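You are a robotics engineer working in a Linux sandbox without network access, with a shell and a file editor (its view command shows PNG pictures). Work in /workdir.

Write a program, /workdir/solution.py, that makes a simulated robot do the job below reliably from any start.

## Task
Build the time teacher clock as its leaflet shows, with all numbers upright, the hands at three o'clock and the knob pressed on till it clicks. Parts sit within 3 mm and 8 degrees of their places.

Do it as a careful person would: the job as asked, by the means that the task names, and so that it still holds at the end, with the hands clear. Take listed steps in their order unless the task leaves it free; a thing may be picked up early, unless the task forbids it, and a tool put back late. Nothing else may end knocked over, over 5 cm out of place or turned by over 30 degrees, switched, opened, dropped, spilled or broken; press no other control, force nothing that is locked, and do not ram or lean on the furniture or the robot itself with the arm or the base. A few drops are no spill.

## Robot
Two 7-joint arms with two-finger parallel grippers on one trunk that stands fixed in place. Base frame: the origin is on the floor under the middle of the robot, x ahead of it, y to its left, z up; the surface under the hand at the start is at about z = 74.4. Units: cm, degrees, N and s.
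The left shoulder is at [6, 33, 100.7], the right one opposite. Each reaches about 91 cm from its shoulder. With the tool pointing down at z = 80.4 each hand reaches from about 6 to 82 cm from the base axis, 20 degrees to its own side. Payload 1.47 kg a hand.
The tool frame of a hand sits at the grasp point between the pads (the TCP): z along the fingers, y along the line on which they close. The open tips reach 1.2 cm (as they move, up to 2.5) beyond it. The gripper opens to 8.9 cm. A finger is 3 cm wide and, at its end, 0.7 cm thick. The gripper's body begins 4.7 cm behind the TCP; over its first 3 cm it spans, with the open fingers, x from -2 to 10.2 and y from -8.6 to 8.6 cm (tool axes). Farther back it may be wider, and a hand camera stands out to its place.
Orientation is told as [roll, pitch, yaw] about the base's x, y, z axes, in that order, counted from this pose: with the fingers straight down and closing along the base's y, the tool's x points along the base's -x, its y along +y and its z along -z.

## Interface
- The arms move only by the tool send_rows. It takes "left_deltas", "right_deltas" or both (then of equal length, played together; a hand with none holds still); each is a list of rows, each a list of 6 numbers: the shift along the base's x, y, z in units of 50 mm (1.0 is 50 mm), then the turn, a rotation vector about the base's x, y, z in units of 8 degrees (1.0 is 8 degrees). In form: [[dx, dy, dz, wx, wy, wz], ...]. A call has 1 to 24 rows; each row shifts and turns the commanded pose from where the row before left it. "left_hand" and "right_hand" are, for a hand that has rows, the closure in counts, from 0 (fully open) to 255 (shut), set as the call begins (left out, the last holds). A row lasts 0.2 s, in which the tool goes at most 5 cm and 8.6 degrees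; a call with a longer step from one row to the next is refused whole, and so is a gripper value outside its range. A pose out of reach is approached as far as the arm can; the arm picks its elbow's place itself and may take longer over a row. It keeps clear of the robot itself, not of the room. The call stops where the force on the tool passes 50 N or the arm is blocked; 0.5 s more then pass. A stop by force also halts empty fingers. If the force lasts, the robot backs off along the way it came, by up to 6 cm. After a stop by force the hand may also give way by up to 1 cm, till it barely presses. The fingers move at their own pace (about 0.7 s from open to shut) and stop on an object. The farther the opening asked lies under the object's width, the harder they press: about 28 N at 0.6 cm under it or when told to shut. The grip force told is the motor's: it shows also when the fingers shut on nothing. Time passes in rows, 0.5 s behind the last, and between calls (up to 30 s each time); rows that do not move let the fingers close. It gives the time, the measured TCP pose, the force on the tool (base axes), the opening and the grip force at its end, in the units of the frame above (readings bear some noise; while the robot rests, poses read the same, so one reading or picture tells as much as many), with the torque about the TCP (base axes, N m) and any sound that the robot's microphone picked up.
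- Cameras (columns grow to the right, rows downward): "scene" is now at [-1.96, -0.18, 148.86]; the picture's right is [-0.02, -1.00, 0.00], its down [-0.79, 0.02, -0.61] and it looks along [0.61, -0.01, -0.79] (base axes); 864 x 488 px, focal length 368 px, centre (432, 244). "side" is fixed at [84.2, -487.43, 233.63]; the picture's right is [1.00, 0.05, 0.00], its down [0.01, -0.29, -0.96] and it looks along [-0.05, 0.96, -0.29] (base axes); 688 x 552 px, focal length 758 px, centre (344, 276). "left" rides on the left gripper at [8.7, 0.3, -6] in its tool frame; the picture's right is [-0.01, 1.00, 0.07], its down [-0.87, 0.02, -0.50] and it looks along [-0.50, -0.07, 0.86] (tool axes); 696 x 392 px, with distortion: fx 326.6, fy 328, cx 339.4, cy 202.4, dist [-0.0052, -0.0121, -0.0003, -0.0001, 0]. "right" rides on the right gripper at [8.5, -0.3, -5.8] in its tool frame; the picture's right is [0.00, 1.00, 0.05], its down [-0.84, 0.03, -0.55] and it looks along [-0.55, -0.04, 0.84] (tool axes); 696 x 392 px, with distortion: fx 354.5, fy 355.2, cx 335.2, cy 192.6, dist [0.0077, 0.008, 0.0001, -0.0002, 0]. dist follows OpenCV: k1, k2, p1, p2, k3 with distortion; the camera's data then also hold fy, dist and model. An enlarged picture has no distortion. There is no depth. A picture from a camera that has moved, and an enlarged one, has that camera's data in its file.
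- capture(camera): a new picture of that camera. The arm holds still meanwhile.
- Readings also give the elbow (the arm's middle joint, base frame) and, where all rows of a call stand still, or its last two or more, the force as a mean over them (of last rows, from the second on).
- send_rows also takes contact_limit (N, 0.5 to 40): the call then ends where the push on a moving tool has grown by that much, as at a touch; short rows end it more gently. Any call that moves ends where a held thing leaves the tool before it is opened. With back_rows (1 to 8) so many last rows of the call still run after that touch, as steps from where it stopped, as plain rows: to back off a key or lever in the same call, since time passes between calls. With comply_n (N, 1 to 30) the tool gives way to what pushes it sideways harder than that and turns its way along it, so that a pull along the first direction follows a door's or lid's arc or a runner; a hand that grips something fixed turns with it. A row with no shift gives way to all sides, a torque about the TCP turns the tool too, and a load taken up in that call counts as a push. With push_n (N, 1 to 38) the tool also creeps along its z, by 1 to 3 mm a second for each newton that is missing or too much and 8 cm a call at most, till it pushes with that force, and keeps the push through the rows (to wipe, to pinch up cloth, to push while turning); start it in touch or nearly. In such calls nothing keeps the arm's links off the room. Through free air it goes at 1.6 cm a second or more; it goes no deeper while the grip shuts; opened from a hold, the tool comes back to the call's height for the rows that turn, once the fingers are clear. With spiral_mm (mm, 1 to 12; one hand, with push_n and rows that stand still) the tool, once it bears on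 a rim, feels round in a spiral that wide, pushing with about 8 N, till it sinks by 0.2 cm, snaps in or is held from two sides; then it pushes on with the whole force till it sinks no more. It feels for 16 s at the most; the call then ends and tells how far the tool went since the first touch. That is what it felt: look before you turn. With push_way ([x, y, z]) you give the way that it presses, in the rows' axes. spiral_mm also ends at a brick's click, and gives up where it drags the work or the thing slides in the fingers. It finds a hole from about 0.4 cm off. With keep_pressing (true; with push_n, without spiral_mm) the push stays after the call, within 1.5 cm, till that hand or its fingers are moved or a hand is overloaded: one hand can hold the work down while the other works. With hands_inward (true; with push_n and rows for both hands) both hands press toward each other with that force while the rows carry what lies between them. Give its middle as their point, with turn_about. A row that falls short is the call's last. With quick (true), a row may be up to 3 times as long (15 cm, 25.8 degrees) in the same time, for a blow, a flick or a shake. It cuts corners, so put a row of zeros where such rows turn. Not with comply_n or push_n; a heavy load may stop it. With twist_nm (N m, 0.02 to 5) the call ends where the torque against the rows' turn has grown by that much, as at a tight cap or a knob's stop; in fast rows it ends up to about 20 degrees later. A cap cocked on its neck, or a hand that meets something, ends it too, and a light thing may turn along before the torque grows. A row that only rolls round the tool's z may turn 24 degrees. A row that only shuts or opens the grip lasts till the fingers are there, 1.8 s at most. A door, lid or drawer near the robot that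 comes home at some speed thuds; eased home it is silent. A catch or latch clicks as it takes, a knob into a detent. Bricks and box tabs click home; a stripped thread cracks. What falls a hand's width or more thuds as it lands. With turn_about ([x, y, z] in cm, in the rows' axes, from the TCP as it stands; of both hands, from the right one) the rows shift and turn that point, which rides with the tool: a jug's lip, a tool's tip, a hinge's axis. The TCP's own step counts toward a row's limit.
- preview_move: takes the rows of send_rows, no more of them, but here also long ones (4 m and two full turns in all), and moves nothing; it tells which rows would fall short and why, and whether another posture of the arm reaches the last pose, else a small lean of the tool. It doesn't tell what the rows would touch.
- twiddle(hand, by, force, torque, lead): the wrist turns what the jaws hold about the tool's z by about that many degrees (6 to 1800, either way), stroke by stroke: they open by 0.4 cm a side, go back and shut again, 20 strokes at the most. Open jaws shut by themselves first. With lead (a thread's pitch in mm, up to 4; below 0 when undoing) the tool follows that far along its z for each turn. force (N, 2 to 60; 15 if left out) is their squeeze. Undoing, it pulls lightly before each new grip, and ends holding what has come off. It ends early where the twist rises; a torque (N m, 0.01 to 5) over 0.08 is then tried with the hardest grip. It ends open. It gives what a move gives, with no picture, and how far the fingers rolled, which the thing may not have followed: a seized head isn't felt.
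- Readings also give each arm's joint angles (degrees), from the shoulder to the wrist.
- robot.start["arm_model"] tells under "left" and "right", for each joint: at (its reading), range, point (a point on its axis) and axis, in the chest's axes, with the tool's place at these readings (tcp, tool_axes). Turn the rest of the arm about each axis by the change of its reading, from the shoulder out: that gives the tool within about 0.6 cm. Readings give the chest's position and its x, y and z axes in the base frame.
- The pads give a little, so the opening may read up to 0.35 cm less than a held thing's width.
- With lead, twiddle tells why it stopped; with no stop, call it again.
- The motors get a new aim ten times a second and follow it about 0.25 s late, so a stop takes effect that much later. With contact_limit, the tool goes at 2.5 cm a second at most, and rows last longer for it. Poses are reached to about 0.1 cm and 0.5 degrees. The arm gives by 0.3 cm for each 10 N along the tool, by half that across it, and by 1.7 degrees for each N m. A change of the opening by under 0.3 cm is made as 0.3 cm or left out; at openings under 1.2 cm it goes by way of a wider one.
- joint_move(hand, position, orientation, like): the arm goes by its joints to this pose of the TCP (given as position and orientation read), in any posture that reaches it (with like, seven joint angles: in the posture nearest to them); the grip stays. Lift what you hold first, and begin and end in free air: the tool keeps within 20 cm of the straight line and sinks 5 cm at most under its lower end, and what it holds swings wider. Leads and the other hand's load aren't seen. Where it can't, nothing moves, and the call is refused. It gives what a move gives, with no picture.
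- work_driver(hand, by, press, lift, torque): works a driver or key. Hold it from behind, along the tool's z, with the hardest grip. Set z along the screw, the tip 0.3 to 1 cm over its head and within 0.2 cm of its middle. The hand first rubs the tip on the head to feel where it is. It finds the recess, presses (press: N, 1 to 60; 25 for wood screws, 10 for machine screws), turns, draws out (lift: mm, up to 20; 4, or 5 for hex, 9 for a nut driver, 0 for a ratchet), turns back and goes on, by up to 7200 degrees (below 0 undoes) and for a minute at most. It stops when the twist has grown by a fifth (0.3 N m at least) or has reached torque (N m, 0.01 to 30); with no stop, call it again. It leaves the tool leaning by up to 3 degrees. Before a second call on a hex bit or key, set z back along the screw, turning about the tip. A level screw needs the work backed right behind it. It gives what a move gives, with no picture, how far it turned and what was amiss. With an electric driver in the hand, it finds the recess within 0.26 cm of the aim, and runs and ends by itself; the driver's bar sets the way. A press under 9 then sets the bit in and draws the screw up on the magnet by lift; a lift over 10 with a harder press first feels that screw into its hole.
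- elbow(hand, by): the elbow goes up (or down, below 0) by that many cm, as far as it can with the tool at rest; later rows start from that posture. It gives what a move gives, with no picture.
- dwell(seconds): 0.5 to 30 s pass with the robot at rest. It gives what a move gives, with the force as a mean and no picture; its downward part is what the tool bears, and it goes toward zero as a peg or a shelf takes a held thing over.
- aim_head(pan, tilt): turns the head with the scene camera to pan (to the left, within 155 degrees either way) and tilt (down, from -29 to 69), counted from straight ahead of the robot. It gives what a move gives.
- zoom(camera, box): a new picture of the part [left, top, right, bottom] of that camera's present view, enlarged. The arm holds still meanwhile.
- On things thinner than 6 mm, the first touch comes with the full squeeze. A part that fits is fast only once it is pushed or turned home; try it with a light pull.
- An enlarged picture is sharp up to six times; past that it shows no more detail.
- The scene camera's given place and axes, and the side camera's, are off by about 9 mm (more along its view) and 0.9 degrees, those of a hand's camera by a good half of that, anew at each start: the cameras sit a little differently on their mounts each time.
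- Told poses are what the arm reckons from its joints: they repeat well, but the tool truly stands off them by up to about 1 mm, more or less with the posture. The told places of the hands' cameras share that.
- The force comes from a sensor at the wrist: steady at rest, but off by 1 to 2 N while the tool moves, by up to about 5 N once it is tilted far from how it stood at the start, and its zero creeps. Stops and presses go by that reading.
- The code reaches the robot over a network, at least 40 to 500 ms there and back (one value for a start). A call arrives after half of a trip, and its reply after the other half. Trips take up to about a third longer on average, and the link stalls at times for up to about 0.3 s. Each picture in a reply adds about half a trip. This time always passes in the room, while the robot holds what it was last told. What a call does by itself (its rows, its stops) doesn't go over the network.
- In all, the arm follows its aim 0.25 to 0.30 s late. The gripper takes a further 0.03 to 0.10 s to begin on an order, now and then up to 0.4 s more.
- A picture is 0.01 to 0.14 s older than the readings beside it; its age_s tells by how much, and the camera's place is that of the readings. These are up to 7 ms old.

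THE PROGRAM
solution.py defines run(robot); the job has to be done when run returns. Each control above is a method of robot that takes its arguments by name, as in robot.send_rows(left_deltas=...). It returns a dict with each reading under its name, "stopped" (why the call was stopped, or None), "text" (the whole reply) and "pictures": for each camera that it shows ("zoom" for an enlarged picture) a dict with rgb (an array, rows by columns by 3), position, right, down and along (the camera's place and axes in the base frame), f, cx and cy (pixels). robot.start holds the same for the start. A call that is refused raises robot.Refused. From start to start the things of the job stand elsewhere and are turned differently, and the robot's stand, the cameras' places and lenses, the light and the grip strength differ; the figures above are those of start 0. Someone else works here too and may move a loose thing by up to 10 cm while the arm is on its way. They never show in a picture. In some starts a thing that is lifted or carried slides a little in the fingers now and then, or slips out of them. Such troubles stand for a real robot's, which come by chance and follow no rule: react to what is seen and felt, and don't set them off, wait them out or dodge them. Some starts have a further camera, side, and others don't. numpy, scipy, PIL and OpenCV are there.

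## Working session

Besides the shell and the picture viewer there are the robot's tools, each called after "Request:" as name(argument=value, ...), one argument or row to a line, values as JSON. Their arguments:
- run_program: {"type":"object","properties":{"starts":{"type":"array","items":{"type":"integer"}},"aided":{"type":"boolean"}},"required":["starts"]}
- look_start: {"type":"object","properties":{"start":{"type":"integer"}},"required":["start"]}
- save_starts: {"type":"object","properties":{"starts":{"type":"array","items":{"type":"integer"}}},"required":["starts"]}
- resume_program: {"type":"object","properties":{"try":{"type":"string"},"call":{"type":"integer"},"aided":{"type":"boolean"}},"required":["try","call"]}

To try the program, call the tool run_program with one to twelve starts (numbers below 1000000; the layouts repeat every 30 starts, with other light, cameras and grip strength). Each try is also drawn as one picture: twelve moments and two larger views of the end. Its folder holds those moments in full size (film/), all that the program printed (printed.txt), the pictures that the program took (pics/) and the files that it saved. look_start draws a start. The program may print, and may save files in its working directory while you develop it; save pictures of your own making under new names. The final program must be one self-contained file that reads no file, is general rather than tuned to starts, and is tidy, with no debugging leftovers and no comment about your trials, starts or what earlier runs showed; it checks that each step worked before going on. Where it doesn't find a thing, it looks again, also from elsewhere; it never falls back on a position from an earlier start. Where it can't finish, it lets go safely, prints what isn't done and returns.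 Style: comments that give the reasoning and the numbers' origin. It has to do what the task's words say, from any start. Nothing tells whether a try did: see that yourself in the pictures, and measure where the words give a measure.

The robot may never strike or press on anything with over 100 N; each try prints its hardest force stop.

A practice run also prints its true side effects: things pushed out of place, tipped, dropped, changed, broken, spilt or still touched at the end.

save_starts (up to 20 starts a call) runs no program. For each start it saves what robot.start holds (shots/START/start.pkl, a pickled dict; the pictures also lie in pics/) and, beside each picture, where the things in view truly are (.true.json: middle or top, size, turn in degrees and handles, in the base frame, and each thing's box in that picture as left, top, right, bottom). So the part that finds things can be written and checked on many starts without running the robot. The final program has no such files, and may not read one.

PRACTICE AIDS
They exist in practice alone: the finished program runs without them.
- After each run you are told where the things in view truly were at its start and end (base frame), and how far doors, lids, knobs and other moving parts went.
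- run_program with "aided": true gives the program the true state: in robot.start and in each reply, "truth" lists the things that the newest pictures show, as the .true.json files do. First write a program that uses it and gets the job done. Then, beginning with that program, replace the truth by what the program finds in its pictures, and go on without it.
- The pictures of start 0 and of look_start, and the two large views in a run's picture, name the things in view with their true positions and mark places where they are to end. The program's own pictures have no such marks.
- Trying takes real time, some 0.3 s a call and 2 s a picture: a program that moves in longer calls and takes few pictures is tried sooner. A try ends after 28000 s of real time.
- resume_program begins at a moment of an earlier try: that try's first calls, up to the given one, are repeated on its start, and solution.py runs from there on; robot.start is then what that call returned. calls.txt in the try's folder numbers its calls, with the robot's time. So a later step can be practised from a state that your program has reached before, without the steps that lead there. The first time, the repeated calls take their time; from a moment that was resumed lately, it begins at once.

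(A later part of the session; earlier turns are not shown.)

View /workdir/pics/a.png

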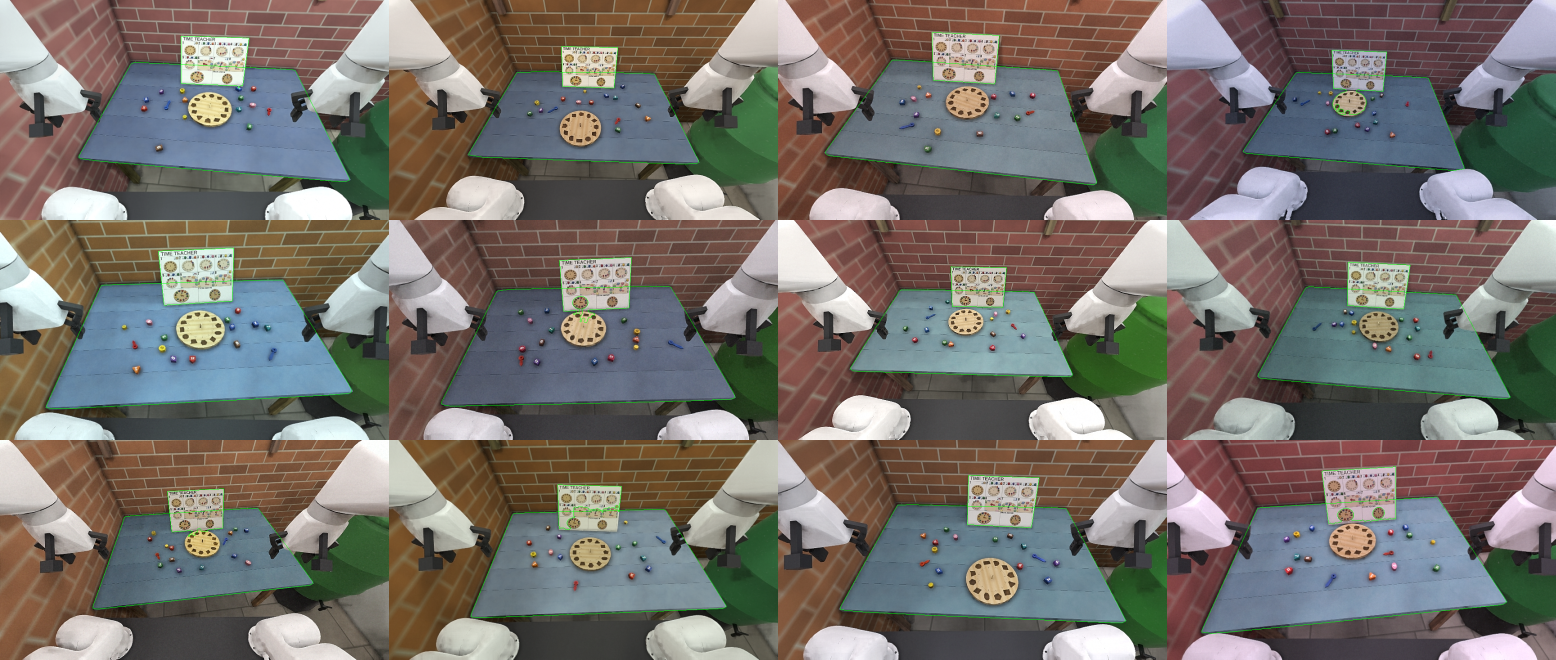

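```bash
cd /workdir && ls -la . src dev data runs && cat src/10_geometry.py src/20_parts_head.py && cut -c1-200 src/21_numerals.py && cat src/22_parts.py
```

```text
.:
total 48
drwxr-xr-x  9 agent agent 4096 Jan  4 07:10 .
drwxr-xr-x 22 root  root  4096 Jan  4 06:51 ..
drwxr-xr-x  2 agent agent 4096 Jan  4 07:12 data
drwxr-xr-x  2 agent agent 4096 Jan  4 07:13 dev
drwxr-xr-x  2 agent agent 4096 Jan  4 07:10 pics
drwxr-xr-x 19 agent agent 4096 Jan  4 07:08 runs
drwxr-xr-x 22 agent agent 4096 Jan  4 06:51 shots
-rw-r--r--  1 agent agent 4631 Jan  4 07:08 solution.py
drwxr-xr-x  2 agent agent 4096 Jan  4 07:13 src
drwxr-xr-x  3 agent agent 4096 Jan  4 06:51 start0

data:
total 173668
drwxr-xr-x 2 agent agent     4096 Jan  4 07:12 .
drwxr-xr-x 9 agent agent     4096 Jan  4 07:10 ..
-rw-r--r-- 1 agent agent      280 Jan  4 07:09 065_right.json
-rw-r--r-- 1 agent agent   333890 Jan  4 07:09 065_right.png
-rw-r--r-- 1 agent agent      278 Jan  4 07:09 067_right.json
-rw-r--r-- 1 agent agent   333138 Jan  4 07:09 067_right.png
-rw-r--r-- 1 agent agent      781 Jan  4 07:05 cal0.pkl
-rw-r--r-- 1 agent agent 29329229 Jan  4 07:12 close.pkl
-rw-r--r-- 1 agent agent      189 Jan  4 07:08 full0.json
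-rw-r--r-- 1 agent agent   532969 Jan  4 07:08 full0.png
-rw-r--r-- 1 agent agent      196 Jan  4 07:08 full11.json
-rw-r--r-- 1 agent agent   699189 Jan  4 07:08 full11.png
-rw-r--r-- 1 agent agent      191 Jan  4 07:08 full15.json
-rw-r--r-- 1 agent agent   535386 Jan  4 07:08 full15.png
-rw-r--r-- 1 agent agent      192 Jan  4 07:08 full16.json
-rw-r--r-- 1 agent agent   586613 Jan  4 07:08 full16.png
-rw-r--r-- 1 agent agent      191 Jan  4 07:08 full19.json
-rw-r--r-- 1 agent agent   613872 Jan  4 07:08 full19.png
-rw-r--r-- 1 agent agent      192 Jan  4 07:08 full2.json
-rw-r--r-- 1 agent agent   566520 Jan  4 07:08 full2.png
-rw-r--r-- 1 agent agent      191 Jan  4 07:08 full3.json
-rw-r--r-- 1 agent agent   674892 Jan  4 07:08 full3.png
-rw-r--r-- 1 agent agent      191 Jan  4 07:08 full5.json
-rw-r--r-- 1 agent agent   648761 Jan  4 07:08 full5.png
-rw-r--r-- 1 agent agent      191 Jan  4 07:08 full6.json
-rw-r--r-- 1 agent agent   615905 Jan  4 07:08 full6.png
-rw-r--r-- 1 agent agent      192 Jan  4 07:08 full7.json
-rw-r--r-- 1 agent agent   676950 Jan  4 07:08 full7.png
-rw-r--r-- 1 agent agent      191 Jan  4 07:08 full8.json
-rw-r--r-- 1 agent agent   626725 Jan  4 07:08 full8.png
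-rw-r--r-- 1 agent agent      193 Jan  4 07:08 full9.json
-rw-r--r-- 1 agent agent   664569 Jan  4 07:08 full9.png
-rw-r--r-- 1 agent agent 28516718 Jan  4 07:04 log0.pkl
-rw-r--r-- 1 agent agent 16296255 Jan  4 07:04 log1.pkl
-rw-r--r-- 1 agent agent 12222829 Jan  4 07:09 log2.pkl
-rw-r--r-- 1 agent agent     3105 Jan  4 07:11 numerals.txt
-rw-r--r-- 1 agent agent      191 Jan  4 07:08 sv0.json
-rw-r--r-- 1 agent agent  4361295 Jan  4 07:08 sv0.png
-rw-r--r-- 1 agent agent      198 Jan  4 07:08 sv11.json
-rw-r--r-- 1 agent agent  3449937 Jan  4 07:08 sv11.png
-rw-r--r-- 1 agent agent      193 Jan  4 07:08 sv15.json
-rw-r--r-- 1 agent agent  4583041 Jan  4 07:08 sv15.png
-rw-r--r-- 1 agent agent      194 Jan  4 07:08 sv16.json
-rw-r--r-- 1 agent agent  4998565 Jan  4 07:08 sv16.png
-rw-r--r-- 1 agent agent      193 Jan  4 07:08 sv19.json
-rw-r--r-- 1 agent agent  5639642 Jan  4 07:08 sv19.png
-rw-r--r-- 1 agent agent      194 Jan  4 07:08 sv2.json
-rw-r--r-- 1 agent agent  2517285 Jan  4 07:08 sv2.png
-rw-r--r-- 1 agent agent      193 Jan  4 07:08 sv3.json
-rw-r--r-- 1 agent agent  6257103 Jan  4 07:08 sv3.png
-rw-r--r-- 1 agent agent      193 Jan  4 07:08 sv5.json
-rw-r--r-- 1 agent agent  3198396 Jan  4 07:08 sv5.png
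-rw-r--r-- 1 agent agent      193 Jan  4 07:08 sv6.json
-rw-r--r-- 1 agent agent  5545136 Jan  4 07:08 sv6.png
-rw-r--r-- 1 agent agent      194 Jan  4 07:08 sv7.json
-rw-r--r-- 1 agent agent  6380411 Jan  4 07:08 sv7.png
-rw-r--r-- 1 agent agent      194 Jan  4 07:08 sv8.json
-rw-r--r-- 1 agent agent  2877066 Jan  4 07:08 sv8.png
-rw-r--r-- 1 agent agent      195 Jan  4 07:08 sv9.json
-rw-r--r-- 1 agent agent  6341499 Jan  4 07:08 sv9.png
-rw-r--r-- 1 agent agent 13508822 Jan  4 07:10 tops.pkl
-rw-r--r-- 1 agent agent 13508822 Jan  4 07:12 tops2.pkl

dev:
total 56
drwxr-xr-x 2 agent agent 4096 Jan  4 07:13 .
drwxr-xr-x 9 agent agent 4096 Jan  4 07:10 ..
-rw-r--r-- 1 agent agent 2692 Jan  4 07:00 base0.py
-rw-r--r-- 1 agent agent 1338 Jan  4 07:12 lib.py
-rw-r--r-- 1 agent agent 1409 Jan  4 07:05 m0.py
-rw-r--r-- 1 agent agent 2920 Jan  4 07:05 m1.py
-rw-r--r-- 1 agent agent 1179 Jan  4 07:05 m2.py
-rw-r--r-- 1 agent agent 3486 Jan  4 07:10 m3.py
-rw-r--r-- 1 agent agent 1481 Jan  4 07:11 m4.py
-rw-r--r-- 1 agent agent  575 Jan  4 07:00 mont.py
-rw-r--r-- 1 agent agent 1401 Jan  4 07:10 p0.py
-rw-r--r-- 1 agent agent  909 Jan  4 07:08 stitch.py
-rw-r--r-- 1 agent agent  824 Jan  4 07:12 t_close.py
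-rw-r--r-- 1 agent agent 1190 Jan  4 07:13 t_sv.py

runs:
total 76
drwxr-xr-x 19 agent agent 4096 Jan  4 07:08 .
drwxr-xr-x  9 agent agent 4096 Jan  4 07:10 ..
drwxr-xr-x  2 agent agent 4096 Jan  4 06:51 002_start0
drwxr-xr-x  4 agent agent 4096 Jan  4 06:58 003_start0
drwxr-xr-x  4 agent agent 4096 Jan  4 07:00 004_start0
drwxr-xr-x  4 agent agent 4096 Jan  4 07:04 005_start0
drwxr-xr-x  4 agent agent 4096 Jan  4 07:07 006_start0
drwxr-xr-x  4 agent agent 4096 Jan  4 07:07 006_start11
drwxr-xr-x  4 agent agent 4096 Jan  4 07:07 006_start15
drwxr-xr-x  4 agent agent 4096 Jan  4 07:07 006_start16
drwxr-xr-x  4 agent agent 4096 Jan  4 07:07 006_start19
drwxr-xr-x  4 agent agent 4096 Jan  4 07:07 006_start2
drwxr-xr-x  4 agent agent 4096 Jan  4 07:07 006_start3
drwxr-xr-x  4 agent agent 4096 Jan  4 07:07 006_start5
drwxr-xr-x  4 agent agent 4096 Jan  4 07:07 006_start6
drwxr-xr-x  4 agent agent 4096 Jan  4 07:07 006_start7
drwxr-xr-x  4 agent agent 4096 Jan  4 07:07 006_start8
drwxr-xr-x  4 agent agent 4096 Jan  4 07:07 006_start9
drwxr-xr-x  4 agent agent 4096 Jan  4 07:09 007_start15

src:
total 48
drwxr-xr-x 2 agent agent  4096 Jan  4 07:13 .
drwxr-xr-x 9 agent agent  4096 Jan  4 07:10 ..
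-rw-r--r-- 1 agent agent  2465 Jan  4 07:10 10_geometry.py
-rw-r--r-- 1 agent agent   811 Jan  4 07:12 20_parts_head.py
-rw-r--r-- 1 agent agent  3105 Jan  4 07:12 21_numerals.py
-rw-r--r-- 1 agent agent  6244 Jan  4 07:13 22_parts.py
-rw-r--r-- 1 agent agent 11236 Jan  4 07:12 30_vision.py
-rw-r--r-- 1 agent agent  7746 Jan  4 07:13 40_face.py
import itertools
from dataclasses import dataclass

import cv2
import numpy as np
from scipy.optimize import least_squares
from scipy.spatial import ConvexHull
from scipy.spatial.transform import Rotation


class Trouble(Exception):
    """A step did not work out; the caller looks at the table again."""


# --------------------------------------------------------------------------
# Geometry. Poses are 4x4 matrices; units are cm, degrees and N.
# --------------------------------------------------------------------------

def pose(shift=(0, 0, 0), turn=(0, 0, 0)):
    """The pose with this shift and this rotation vector."""
    T = np.eye(4)
    T[:3, :3] = cv2.Rodrigues(np.radians(np.array(turn, float)))[0]
    T[:3, 3] = shift
    return T


def spin(angle):
    return pose(turn=(0, 0, angle))


def raised(T, height):
    return pose((0, 0, height)) @ T


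def apply(T, points):
    return np.asarray(points) @ T[:3, :3].T + T[:3, 3]


inverse = np.linalg.inv
norm = np.linalg.norm


def rotvec(R):
    return Rotation.from_matrix(R[:3, :3]).as_rotvec(degrees=True)


def bearing(vector):
    return np.degrees(np.arctan2(vector[1], vector[0]))


def heading(angle):
    return np.array([np.cos(np.radians(angle)), np.sin(np.radians(angle)), 0.0])


def wrap(angle):
    return (angle + 180) % 360 - 180


def yaw_of(T):
    return bearing(T[:, 0])


def tilt_of(T):
    return np.degrees(np.arccos(np.clip(T[2, 2], -1, 1)))


def unit(vectors):
    return vectors / np.maximum(norm(vectors, axis=-1, keepdims=True), 1e-9)


def regular(corners, radius, phase=0):
    return np.array([heading(phase + 360 * k / corners)[:2] for k in range(corners)]) * radius


def mirrored(*right_half):
    """A counter-clockwise outline from its right half, given from the bottom up."""
    return np.array(list(right_half) + [(-x, y) for x, y in right_half[::-1] if x], float)


def side_normals(outline):
    along = unit(np.roll(outline, -1, 0) - outline)
    return np.c_[along[:, 1], -along[:, 0]]


def grown(outline, by):
    after = side_normals(outline)
    before = np.roll(after, 1, 0)
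    return outline + by * (after + before) / (1 + (after * before).sum(1, keepdims=True))


def at_height(outline, z):
    return np.c_[outline, np.full(len(outline), z)]


def beads(a, b, step):
    """Evenly spaced points on the line from a to b."""
    count = max(1, int(round(norm(b - a) / step)))
    return a + np.outer((np.arange(count) + 0.5) / count, b - a)


# --------------------------------------------------------------------------
# The toy. Its sizes were measured in rectified close-ups of the hand cameras.
# The face's frame lies on its top, at the pin: x to the 3, y to the 12.
# A part's frame lies under its middle (a hand's: under its bore), with y up
# the numeral or along the blade.
# --------------------------------------------------------------------------

FACE_RADIUS, FACE_THICKNESS = 12.8, 2.0
POCKET_CIRCLE, POCKET_DEPTH = 9.8, 0.8
PIN_RADIUS, PIN_HEIGHT = 0.4, 3.2
TICK_CIRCLE = 7.15                                  # where all ticks end
HOUR_TICK, MINUTE_TICK = (0.95, 0.16), (0.45, 0.06)  # length, width
BLOCK_HEIGHT, HUB_HEIGHT, HUB_RADIUS = 2.2, 1.0, 1.2

# The numerals' outlines in 0.1 mm, with the ink on the left; "/" parts the loops.
NUMERALS = {
    1: "-14,79 -50,56 -53,51 -52,30 -17,51 -15,50 -15,-54 -20,-56 -53,-56 -54,-79 53,-80 "
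       "53,-56 18,-55 18,78 13,80",
    2: "-30,74 -39,67 -48,56 -54,34 -23,32 -14,49 0,54 10,53 16,48 20,40 20,31 10,13 -29,-22 "
       "-48,-44 -56,-58 -55,-79 55,-80 55,-53 -17,-53 -10,-43 33,-6 47,12 52,25 53,39 46,61 "
       "32,73 13,79 -12,79",
    3: "-8,80 -25,76 -39,67 -50,52 -53,38 -23,35 -18,48 -4,55 7,55 16,49 20,38 18,25 6,16 "
       "-15,14 -16,-9 8,-13 17,-17 23,-26 22,-42 14,-52 -1,-54 -16,-49 -25,-32 -54,-34 -56,-37 "
       "-50,-56 -37,-70 -14,-79 14,-79 38,-71 48,-61 54,-50 56,-30 52,-16 42,-5 22,3 37,9 "
       "46,18 51,30 52,44 47,60 35,72 16,79",
    4: "10,45 10,-23 -34,-24 / 6,80 -62,-23 -62,-46 -61,-48 10,-48 11,-79 39,-80 41,-79 41,-48 "
       "61,-47 62,-34 62,-25 41,-23 41,78 40,80",
    5: "-46,80 -52,-9 -22,-9 -9,0 8,0 16,-5 21,-11 24,-28 20,-43 8,-53 -6,-54 -13,-52 -21,-45 "
       "-25,-36 -56,-38 -52,-54 -40,-69 -20,-78 5,-80 27,-74 44,-62 53,-47 57,-27 53,-3 41,15 "
       "22,26 -2,27 -20,19 -18,54 46,56 47,79",
    6: "-3,-1 5,-1 15,-6 20,-13 23,-23 22,-38 19,-46 11,-53 4,-55 -5,-54 -13,-49 -19,-40 "
       "-21,-29 -21,-19 -18,-11 -11,-4 / -1,80 -13,78 -26,72 -36,64 -44,51 -53,24 -54,-14 "
       "-48,-45 -35,-66 -15,-78 9,-80 32,-73 47,-58 54,-36 53,-9 43,9 33,17 23,21 -3,21 -13,17 "
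       "-23,9 -20,35 -12,49 -1,55 12,53 22,40 48,43 50,46 44,61 32,73 18,79",
    7: "-53,80 -55,70 -53,54 23,52 -13,-7 -22,-27 -29,-53 -31,-79 1,-80 5,-48 14,-18 28,11 "
       "54,54 54,79",
    8: "-11,-8 -3,-6 10,-7 17,-11 22,-18 24,-27 23,-44 19,-52 11,-58 -11,-58 -17,-54 -22,-46 "
       "-25,-35 -23,-21 -19,-14 / -7,59 10,58 19,48 19,26 9,16 -9,16 -19,26 -21,42 -19,50 "
       "-14,56 / -4,80 -31,74 -42,66 -48,57 -52,40 -49,26 -40,13 -26,4 -40,-3 -48,-11 -54,-23 "
       "-55,-37 -51,-55 -39,-70 -20,-78 5,-80 24,-77 36,-72 45,-65 52,-53 55,-29 51,-15 42,-4 "
       "25,4 38,12 45,19 50,29 52,42 48,57 38,70 20,78",
    9: "-4,55 7,54 15,48 20,37 22,26 20,14 15,6 1,-1 -10,1 -17,6 -21,14 -23,25 -19,45 -13,52 / "
       "-6,80 -29,75 -43,63 -52,47 -55,22 -47,-3 -38,-15 -27,-21 -15,-24 2,-23 13,-18 24,-10 "
       "19,-38 14,-47 6,-54 -4,-55 -12,-54 -18,-48 -23,-39 -51,-44 -45,-59 -35,-71 -22,-78 "
       "0,-80 25,-73 43,-55 52,-27 54,13 49,43 38,65 21,77",
    10: "40,38 48,38 53,33 58,9 56,-26 52,-33 43,-38 37,-38 32,-34 27,-12 29,26 32,34 / -52,54 "
        "-79,36 -78,20 -53,33 -53,-37 -79,-38 -80,-53 -7,-54 -7,-38 -30,-36 -30,53 / 38,56 "
        "22,51 12,40 6,22 4,-10 9,-32 17,-46 31,-55 47,-56 62,-51 74,-37 80,-12 80,13 76,33 "
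        "67,47 56,54",
    11: "34,54 8,35 8,19 33,33 33,-33 31,-37 7,-37 7,-52 9,-54 78,-54 79,-37 56,-36 55,52 / "
        "-52,54 -79,35 -78,19 -53,32 -53,-35 -79,-37 -80,-52 -77,-54 -7,-53 -8,-37 -31,-35 "
        "-31,53",
    12: "-52,53 -79,34 -78,19 -53,33 -53,-36 -54,-39 -79,-39 -80,-54 -7,-55 -7,-39 -31,-38 "
        "-31,52 / 21,51 9,40 5,24 26,23 33,35 43,38 53,34 56,22 49,10 10,-28 3,-41 4,-54 80,-55 "
        "79,-37 31,-36 34,-30 64,-5 73,6 78,22 75,40 66,49 53,54 35,55",
}


class Solid:
    """A convex piece of a part, given as level rings of (outline, height)."""

    def __init__(self, *rings):
        self.corners = np.vstack([at_height(*ring) for ring in rings])
        self.top = at_height(*rings[-1])
        hull = ConvexHull(self.corners)
        rows = []
        for i, neighbours in enumerate(hull.neighbors):
            for j in neighbours[neighbours > i]:
                first, second = hull.equations[[i, j], :3]
                a, b = self.corners[np.intersect1d(hull.simplices[i], hull.simplices[j])]
                if first @ second < 0.9999 and norm(b - a) > 0.22:
                    rows += [(p, unit(b - a), first, second) for p in beads(a, b, 0.12)]
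        self.edges = np.array(rows)

    def silhouette(self, eye):
        """Point, tangent and outward direction of the edges that outline it for this eye.

        The varnish mirrors the table where a side is seen at a glancing angle. Such a side
        may not show the paint, so the edges on both of its borders are given.
        """
        point, tangent, first, second = self.edges.transpose(1, 0, 2)
        sight = unit(eye - point)
        a, b = (first * sight).sum(1), (second * sight).sum(1)
        seen = (a * b < 0) | ((a - 0.3) * (b - 0.3) < 0)
        outward = np.cross(tangent, sight)
        away = np.where((a < b)[:, None], first, second)
        outward *= np.sign((outward * away).sum(1, keepdims=True))
        return np.stack([point, tangent, outward], 1)[seen]


class Part:
    """A loose part: its shape, its paint, where it belongs and how jaws can hold it."""

    def __init__(self, name, kind, paint, solids, marks, home, pinches):
        self.name, self.kind, self.paint = name, kind, np.array(paint, np.float32)
        self.solids, self.marks, self.home, self.pinches = solids, marks, home, pinches
        self.corners = np.vstack([solid.corners for solid in solids])
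        self.height = self.corners[:, 2].max()
        self.radius = norm(self.corners[:, :2], axis=1).max()
        self.middle = np.array([0, 0, self.height / 2])
        self.mark_edges = np.array([
            (p, unit(b - a), np.cross((0, 0, 1), unit(b - a)))
            for loop in marks for a, b in zip(loop, np.roll(loop, -1, 0))
            for p in beads(a, b, 0.1)]).reshape(-1, 3, 3)


@dataclass
class Pinch:
    """A level line across a part on which the jaws can close."""
    angle: float        # of the line, in the part's frame
    centre: np.ndarray  # midway between the two contacts
    width: float
    cost: float         # grows as the contacts give less hold against turning


def pinches_of(outline):
    """A jaw lies on a side; the other must bear opposite that side, or the prism twists."""
    found = []
    for a, b, normal in zip(outline, np.roll(outline, -1, 0), side_normals(outline)):
        along, depth = unit(b - a), outline @ normal
        opposite = outline[depth < depth.min() + 0.06] @ along
        first, last = max(opposite.min(), a @ along), min(opposite.max(), b @ along)
        middle = (first + last) / 2
        lever = min(middle - a @ along, b @ along - middle)
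        angle = bearing(normal) % 180
        if lever > 0.27 and all(abs(wrap(2 * (angle - p.angle))) > 6 for p in found):
            centre = middle * along + (depth.max() + depth.min()) / 2 * normal
            cost = (0.6 if last - first < 0.2 else 0) + 2 * max(0, 0.8 - lever)
            found.append(Pinch(angle, centre, np.ptp(depth), cost))
    return found


def block(hour, paint, outline):
    narrow = grown(outline, -0.1)       # both ends have a 1 mm chamfer
    prism = Solid((narrow, 0), (outline, 0.1), (outline, BLOCK_HEIGHT - 0.1),
                  (narrow, BLOCK_HEIGHT))
    loops = [np.array([pair.split(",") for pair in loop.split()], float) / 100
             for loop in NUMERALS[hour].split("/")]
    home = pose(POCKET_CIRCLE * heading(90 - 30 * hour) - (0, 0, POCKET_DEPTH))
    part = Part(f"number {hour} block", "block", paint, [prism],
                [at_height(loop, BLOCK_HEIGHT) for loop in loops], home, pinches_of(outline))
    part.outline = outline
    return part


def clock_hand(name, paint, length, level, hour):
    hub = regular(32, HUB_RADIUS)
    blade = mirrored((0.55, 1.0), (0.75, length - 1.4), (0, length))
    solids = [Solid((hub, 0), (hub, HUB_HEIGHT)), Solid((blade, 0), (blade, 0.5))]
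    bore = at_height(regular(24, 0.45)[::-1], HUB_HEIGHT)
    # Turned by more than 20 degrees, a 3 cm wide jaw on the hub would meet the blade.
    pinches = [Pinch(angle, np.zeros(2), 2 * HUB_RADIUS, abs(angle) / 20) for angle in (0, -12, 12)]
    return Part(name, "hand", paint, solids, [bore],
                pose((0, 0, level * HUB_HEIGHT), (0, 0, -30 * hour)), pinches)


def centre_knob(paint):
    rim, end = regular(24, 1.17), regular(24, 1.02)
    cap = Solid((end, 0), (rim, 0.35), (rim, 1.55), (end, 1.9))
    pinches = [Pinch(angle, np.zeros(2), 2 * HUB_RADIUS, 0) for angle in range(0, 180, 15)]
    return Part("centre knob", "knob", paint, [cap], [], pose((0, 0, 2 * HUB_HEIGHT)), pinches)


RED, BLUE, GREEN, YELLOW = (195, 48, 45), (52, 82, 165), (65, 140, 75), (225, 195, 40)
BLOCKS = [
    block(1, (240, 130, 45), mirrored((1.4, -1.2), (1.7, -0.7), (0.3, 1.7))),
    block(2, BLUE, mirrored((1.35, -1.35), (1.35, 1.35))),
    block(3, GREEN, regular(5, 1.75, 90)),
    block(4, (225, 145, 168), regular(12, (1.85, 1.25), 15)),
    block(5, (105, 55, 145), regular(4, (1.6, 1.9))),
    block(6, RED, regular(6, 1.7)),
    block(7, (45, 135, 142), mirrored((1.7, -1.2), (1.0, 1.2))),
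    block(8, YELLOW, regular(8, 1.65, 22.5)),
    block(9, (130, 85, 60), mirrored((1.05, -1.65), (1.05, 1.65))),
    block(10, GREEN, mirrored((1.6, -1.25), (1.6, -0.05), (1.22, 0.85), (0.5, 1.25))),
    block(11, BLUE, np.array([(-1.75, -1.2), (1.0, -1.2), (1.75, 1.2), (-1.0, 1.2)])),
    block(12, RED, mirrored((0, -1.8), (1.45, -0.6), (1.45, 1.4))),
]
# Three o'clock: the short hand lies lowest and points at the 3, the long one at the 12.
HANDS = [clock_hand("short hand", RED, 4.6, 0, 3), clock_hand("long hand", BLUE, 6.8, 1, 0)]
KNOB = centre_knob(YELLOW)
PARTS = BLOCKS + HANDS + [KNOB]         # in the order of the leaflet's steps 2 to 8
```

```bash
cd /workdir && cat src/30_vision.py
```

```text
# --------------------------------------------------------------------------
# Seeing the parts
# --------------------------------------------------------------------------

class View:
    """A picture without distortion, and the pose of the camera that took it."""

    def __init__(self, rgb, focal, centre, camera):
        self.rgb, self.focal, self.centre, self.camera = rgb, focal, centre, camera

    @classmethod
    def of(cls, picture):
        camera = pose(picture["position"])
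        axes = np.c_[picture["right"], picture["down"], picture["along"]]
        camera[:3, :3] = Rotation.from_matrix(axes).as_matrix()
        centre = np.array([picture["cx"], picture["cy"]]) - 0.5     # as a pixel's index
        return cls(picture["rgb"], picture["f"], centre, camera)

    @property
    def eye(self):
        return self.camera[:3, 3]

    @property
    def size(self):
        return np.array(self.rgb.shape[1::-1])

    def seen_from(self, camera):
        return View(self.rgb, self.focal, self.centre, camera)

    def project(self, points):
        local = (points - self.eye) @ self.camera[:3, :3]
        return self.focal * local[..., :2] / np.maximum(local[..., 2:], 0.5) + self.centre

    def on_level(self, pixels, z):
        """Where the sight lines through these pixels meet the level plane at z."""
        flat = (np.asarray(pixels) - self.centre) / self.focal
        rays = flat @ self.camera[:3, :2].T + self.camera[:3, 2]
        return self.eye + rays * (z - self.eye[2]) / np.minimum(rays[..., 2:], -0.05)

    def shows(self, points, margin=0):
        pixels = self.project(points)
        return ((pixels >= margin) & (pixels <= self.size - 1 - margin)).all(-1)

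    def pixels_per_cm(self, point):
        return self.focal / max((point - self.eye) @ self.camera[:3, 2], 1.0)

    def around(self, point, radius, detail):
        """The part of the view about a point, with at most `detail` pixels per cm."""
        scale = self.pixels_per_cm(point)
        reach = 1.3 * radius * scale        # things stretch toward a wide lens's rim
        low = np.clip(self.project(point) - reach, 0, self.size - 40).astype(int)
        high = np.clip(self.project(point) + reach, low + 40, self.size).astype(int)
        shrink = min(1.0, detail / scale)
        rgb = cv2.resize(self.rgb[low[1]:high[1], low[0]:high[0]].astype(np.float32), None,
                         fx=shrink, fy=shrink, interpolation=cv2.INTER_AREA)
        return View(rgb, self.focal * shrink, (self.centre - low + 0.5) * shrink - 0.5, self.camera)

    def fill(self, loops, convex=False):
        """The share of each pixel that these loops of points cover."""
        mask = np.zeros(4 * self.size[::-1], np.uint8)
        shapes = [np.round(self.project(loop) * 4 + 1.5).astype(np.int32) for loop in loops]
        for group in [[cv2.convexHull(shape)] for shape in shapes] if convex else [shapes]:
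            cv2.fillPoly(mask, group, 255)
        return cv2.resize(mask, self.size, interpolation=cv2.INTER_AREA) / np.float32(255)


def sample(image, pixels):
    return cv2.remap(image, np.asarray(pixels, np.float32), None, cv2.INTER_LINEAR,
                     borderMode=cv2.BORDER_REPLICATE)


def blur(image, sigma):
    return cv2.GaussianBlur(np.asarray(image, np.float32), (0, 0), sigma)


def level_grid(centre, half, step):
    """Points of a level square; rows go along y and columns along x."""
    steps = np.arange(-round(half / step), round(half / step) + 1) * step
    x, y = np.meshgrid(steps, steps)
    return np.dstack([x, y, 0 * x]) + centre


def peaks(scores, least, apart, most):
    """Row and column of the highest separate peaks."""
    scores, found = scores.copy(), []
    while len(found) < most and scores.max() > least:
        row, column = np.unravel_index(scores.argmax(), scores.shape)
        found.append((row, column))
        cv2.circle(scores, (int(column), int(row)), apart, least, -1)
    return found


def tint(rgb):
    """Colour without brightness, so shade does not count; the 10 calms the darks' grain."""
    lifted = np.asarray(rgb, np.float32) + 10
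    return lifted / lifted.sum(-1, keepdims=True) - np.float32(1 / 3)


def likeness(rgb, paint):
    """About 1 for this paint, 0 for grey, and less for other hues."""
    colour, wanted = tint(rgb), tint(paint)
    share = colour @ wanted / (wanted @ wanted)
    astray = norm(colour - share[..., None] * wanted, axis=-1) / norm(wanted)
    return np.maximum(np.minimum(share, 1.1) - astray, -0.1).astype(np.float32)


def correlation(a, b):
    a, b = a - a.mean(), b - b.mean()
    return float(a @ b / (norm(a) * norm(b) + 1e-9))


def paint_in(view, part, T):
    """The part's paint as this camera shows it in this light."""
    top = level_grid((0, 0, part.height), 0.9, 0.1)
    colours = sample(view.rgb, view.project(apply(T, top))).reshape(-1, 3)
    alike = likeness(colours, part.paint)
    seen = np.median(colours[alike >= np.median(alike)], axis=0)
    return seen if likeness(seen, part.paint) > 0.2 else part.paint


@dataclass
class Sighting:
    pose: np.ndarray
    score: float        # 0 to 1: how well outline and numeral agree with the picture


SURE = 0.6              # a wrong part or turn scores under 0.5, the right one about 0.9
# How far a fit may stray, as standard deviations of shift and turn in base axes.
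LYING = (3, 3, 0.03, 0.01, 0.01, 40)
IN_JAWS = (1, 1, 0.3, 8, 8, 15)


def match(view, part, guess, slack, reach=0.5):
    """Pulls the part's model onto its edges in the picture, from up to `reach` cm off."""
    middle = apply(guess, part.middle)
    if not view.shows(middle):
        return Sighting(guess, 0.0)
    view = view.around(middle, part.radius + 1 + reach, 70)
    scale = view.pixels_per_cm(middle)
    smooth = blur(view.rgb, 0.7)
    paint = paint_in(view, part, guess)
    # The outline is an edge in tint; a numeral's is one in brightness. The ink is black on
    # yellow and white on the rest, and a bore is darker than its hub.
    dark_marks = part.kind == "hand" or tuple(part.paint) == YELLOW
    unmarked = smooth.mean(2) / (paint.mean() if dark_marks else -90.0)
    layers = np.dstack([likeness(smooth, paint), unmarked]).astype(np.float32)

    def placed(x):
        return pose(middle + x[:3], x[3:]) @ pose(-middle) @ guess

    def offsets(T, span):
        """How far each bead of the model lies from the clearest edge across it."""
        eye = apply(inverse(T), view.eye)
        edges = [solid.silhouette(eye) for solid in part.solids]
        if len(edges) == 2:             # where hub and blade overlap there is no outline
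            for i, other in enumerate(part.solids[::-1]):
                cover = blur(view.fill([apply(T, other.corners)], True), 1)
                edges[i] = edges[i][sample(cover, view.project(apply(T, edges[i][:, :1])))[:, 0] < 0.1]
        layer = np.repeat([0, 1], [sum(map(len, edges)), len(part.mark_edges)])
        point, tangent, outward = np.vstack(edges + [part.mark_edges]).transpose(1, 0, 2)
        pixel = view.project(apply(T, point))
        across = unit(view.project(apply(T, point + 0.01 * tangent)) - pixel)[:, ::-1] * (1, -1)
        out = view.project(apply(T, point + 0.01 * outward)) - pixel
        across *= np.sign((across * out).sum(1, keepdims=True))
        steps = np.arange(-round(3 * span) - 3, round(3 * span) + 4) / 3
        lines = sample(layers, pixel[:, None] + steps[:, None] * across[:, None])
        lines = lines[np.arange(len(point)), :, layer]
        drop = lines[:, :-6] - lines[:, 6:]
        best = (drop * (1 - 0.4 * (steps[3:-3] / span) ** 2)).argmax(1)
        clear = np.clip(drop[np.arange(len(point)), best] / 0.08 - 0.3, 0, 1)
        shown = view.shows(apply(T, point), 2)
        return point, pixel, across, steps[3 + best], clear * shown, (layer == 0)

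    x, slack = np.zeros(6), np.array(slack, float)
    for narrowing in (1, 0.7, 0.5, 0.3, 0.2, 0.1, 0.05):
        span = max(2.5, 0.06 * scale, reach * narrowing * scale)
        point, pixel, across, off, clear, _ = offsets(placed(x), span)
        slopes = np.array([((view.project(apply(placed(x + 0.001 * e), point)) - pixel)
                            * across).sum(1) / 0.001 for e in np.eye(6)]).T
        step = np.zeros(6)
        for tolerance in (span, span / 2, span / 3, span / 4):
            # Neighbouring beads err together, so each counts as good to 1 mm only.
            weight = clear / (1 + ((off - slopes @ step) / tolerance) ** 2) / (0.1 * scale) ** 2
            step = np.linalg.solve(slopes.T * weight @ slopes + np.diag(slack ** -2),
                                   slopes.T @ (weight * off) - x / slack ** 2)
        x += step

    T, near = placed(x), max(1.5, 0.05 * scale)
    _, _, _, off, clear, outline = offsets(T, 2.5 * near)
    score = float(np.mean((clear * (abs(off) <= near))[outline]))
    if part.kind == "block":
        top = view.fill([apply(T, part.solids[0].top * (0.9, 0.9, 1))]) > 0.99
        ink = blur(view.fill([apply(T, loop) for loop in part.marks]), 1.1)
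        agreement = max(0.0, correlation(ink[top], -unmarked[top])) if top.any() else 0.0
        score = score ** 0.5 * agreement ** 2
    return Sighting(T, score)


def turns_at(view, part, point):
    """The likeliest poses of a part that stands upright within about 1.5 cm of a point."""
    small = view.around(point + part.middle, part.radius + 2, 9)
    alike = likeness(small.rgb, paint_in(view, part, pose(point)))
    rim = max(2, min(round(1.5 * small.pixels_per_cm(point)), small.size.min() // 4))
    alike = cv2.copyMakeBorder(alike, rim, rim, rim, rim, cv2.BORDER_REPLICATE)
    scores, poses = [], []
    for angle in [0] if part.kind == "knob" else range(0, 360, 9):
        T = pose(point, (0, 0, angle))
        body = small.fill([apply(T, solid.corners) for solid in part.solids], True)
        model = body - small.fill([apply(T, loop) for loop in part.marks])
        model -= blur(model, 4)         # only edges count, not what lies far around
        fit = cv2.matchTemplate(alike, model / (norm(model) + 1e-6), cv2.TM_CCORR)
        shift = np.array(np.unravel_index(fit.argmax(), fit.shape))[::-1] - rim
        top = small.project(point + (0, 0, part.height)) + shift
        T[:2, 3] = small.on_level(top, point[2] + part.height)[:2]
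        scores.append(fit.max())
        poses.append(T)
    scores = np.array(scores)
    summit = (scores >= np.roll(scores, 1)) & (scores >= np.roll(scores, -1))
    return [poses[i] for i in np.argsort(-scores) if summit[i]][:4]


def sightings(view, part, centre, radius, allowed=None, slack=LYING):
    """Where the part may stand upright on the level of `centre`, best first."""
    grid = level_grid(centre + part.middle, radius, 0.2)
    alike = likeness(blur(sample(view.rgb, view.project(grid)), 0.8), part.paint)
    spots = (blur(alike, 3.5) - blur(alike, 12)) * view.shows(grid)     # blobs 2 to 3 cm wide
    if allowed is not None:
        spots *= allowed(grid)
    found = [max((match(view, part, T, slack) for T in turns_at(view, part, grid[at] - part.middle)),
                 key=lambda s: s.score) for at in peaks(spots, 0.05, 10, 7)]
    return sorted(found, key=lambda s: -s.score)
```

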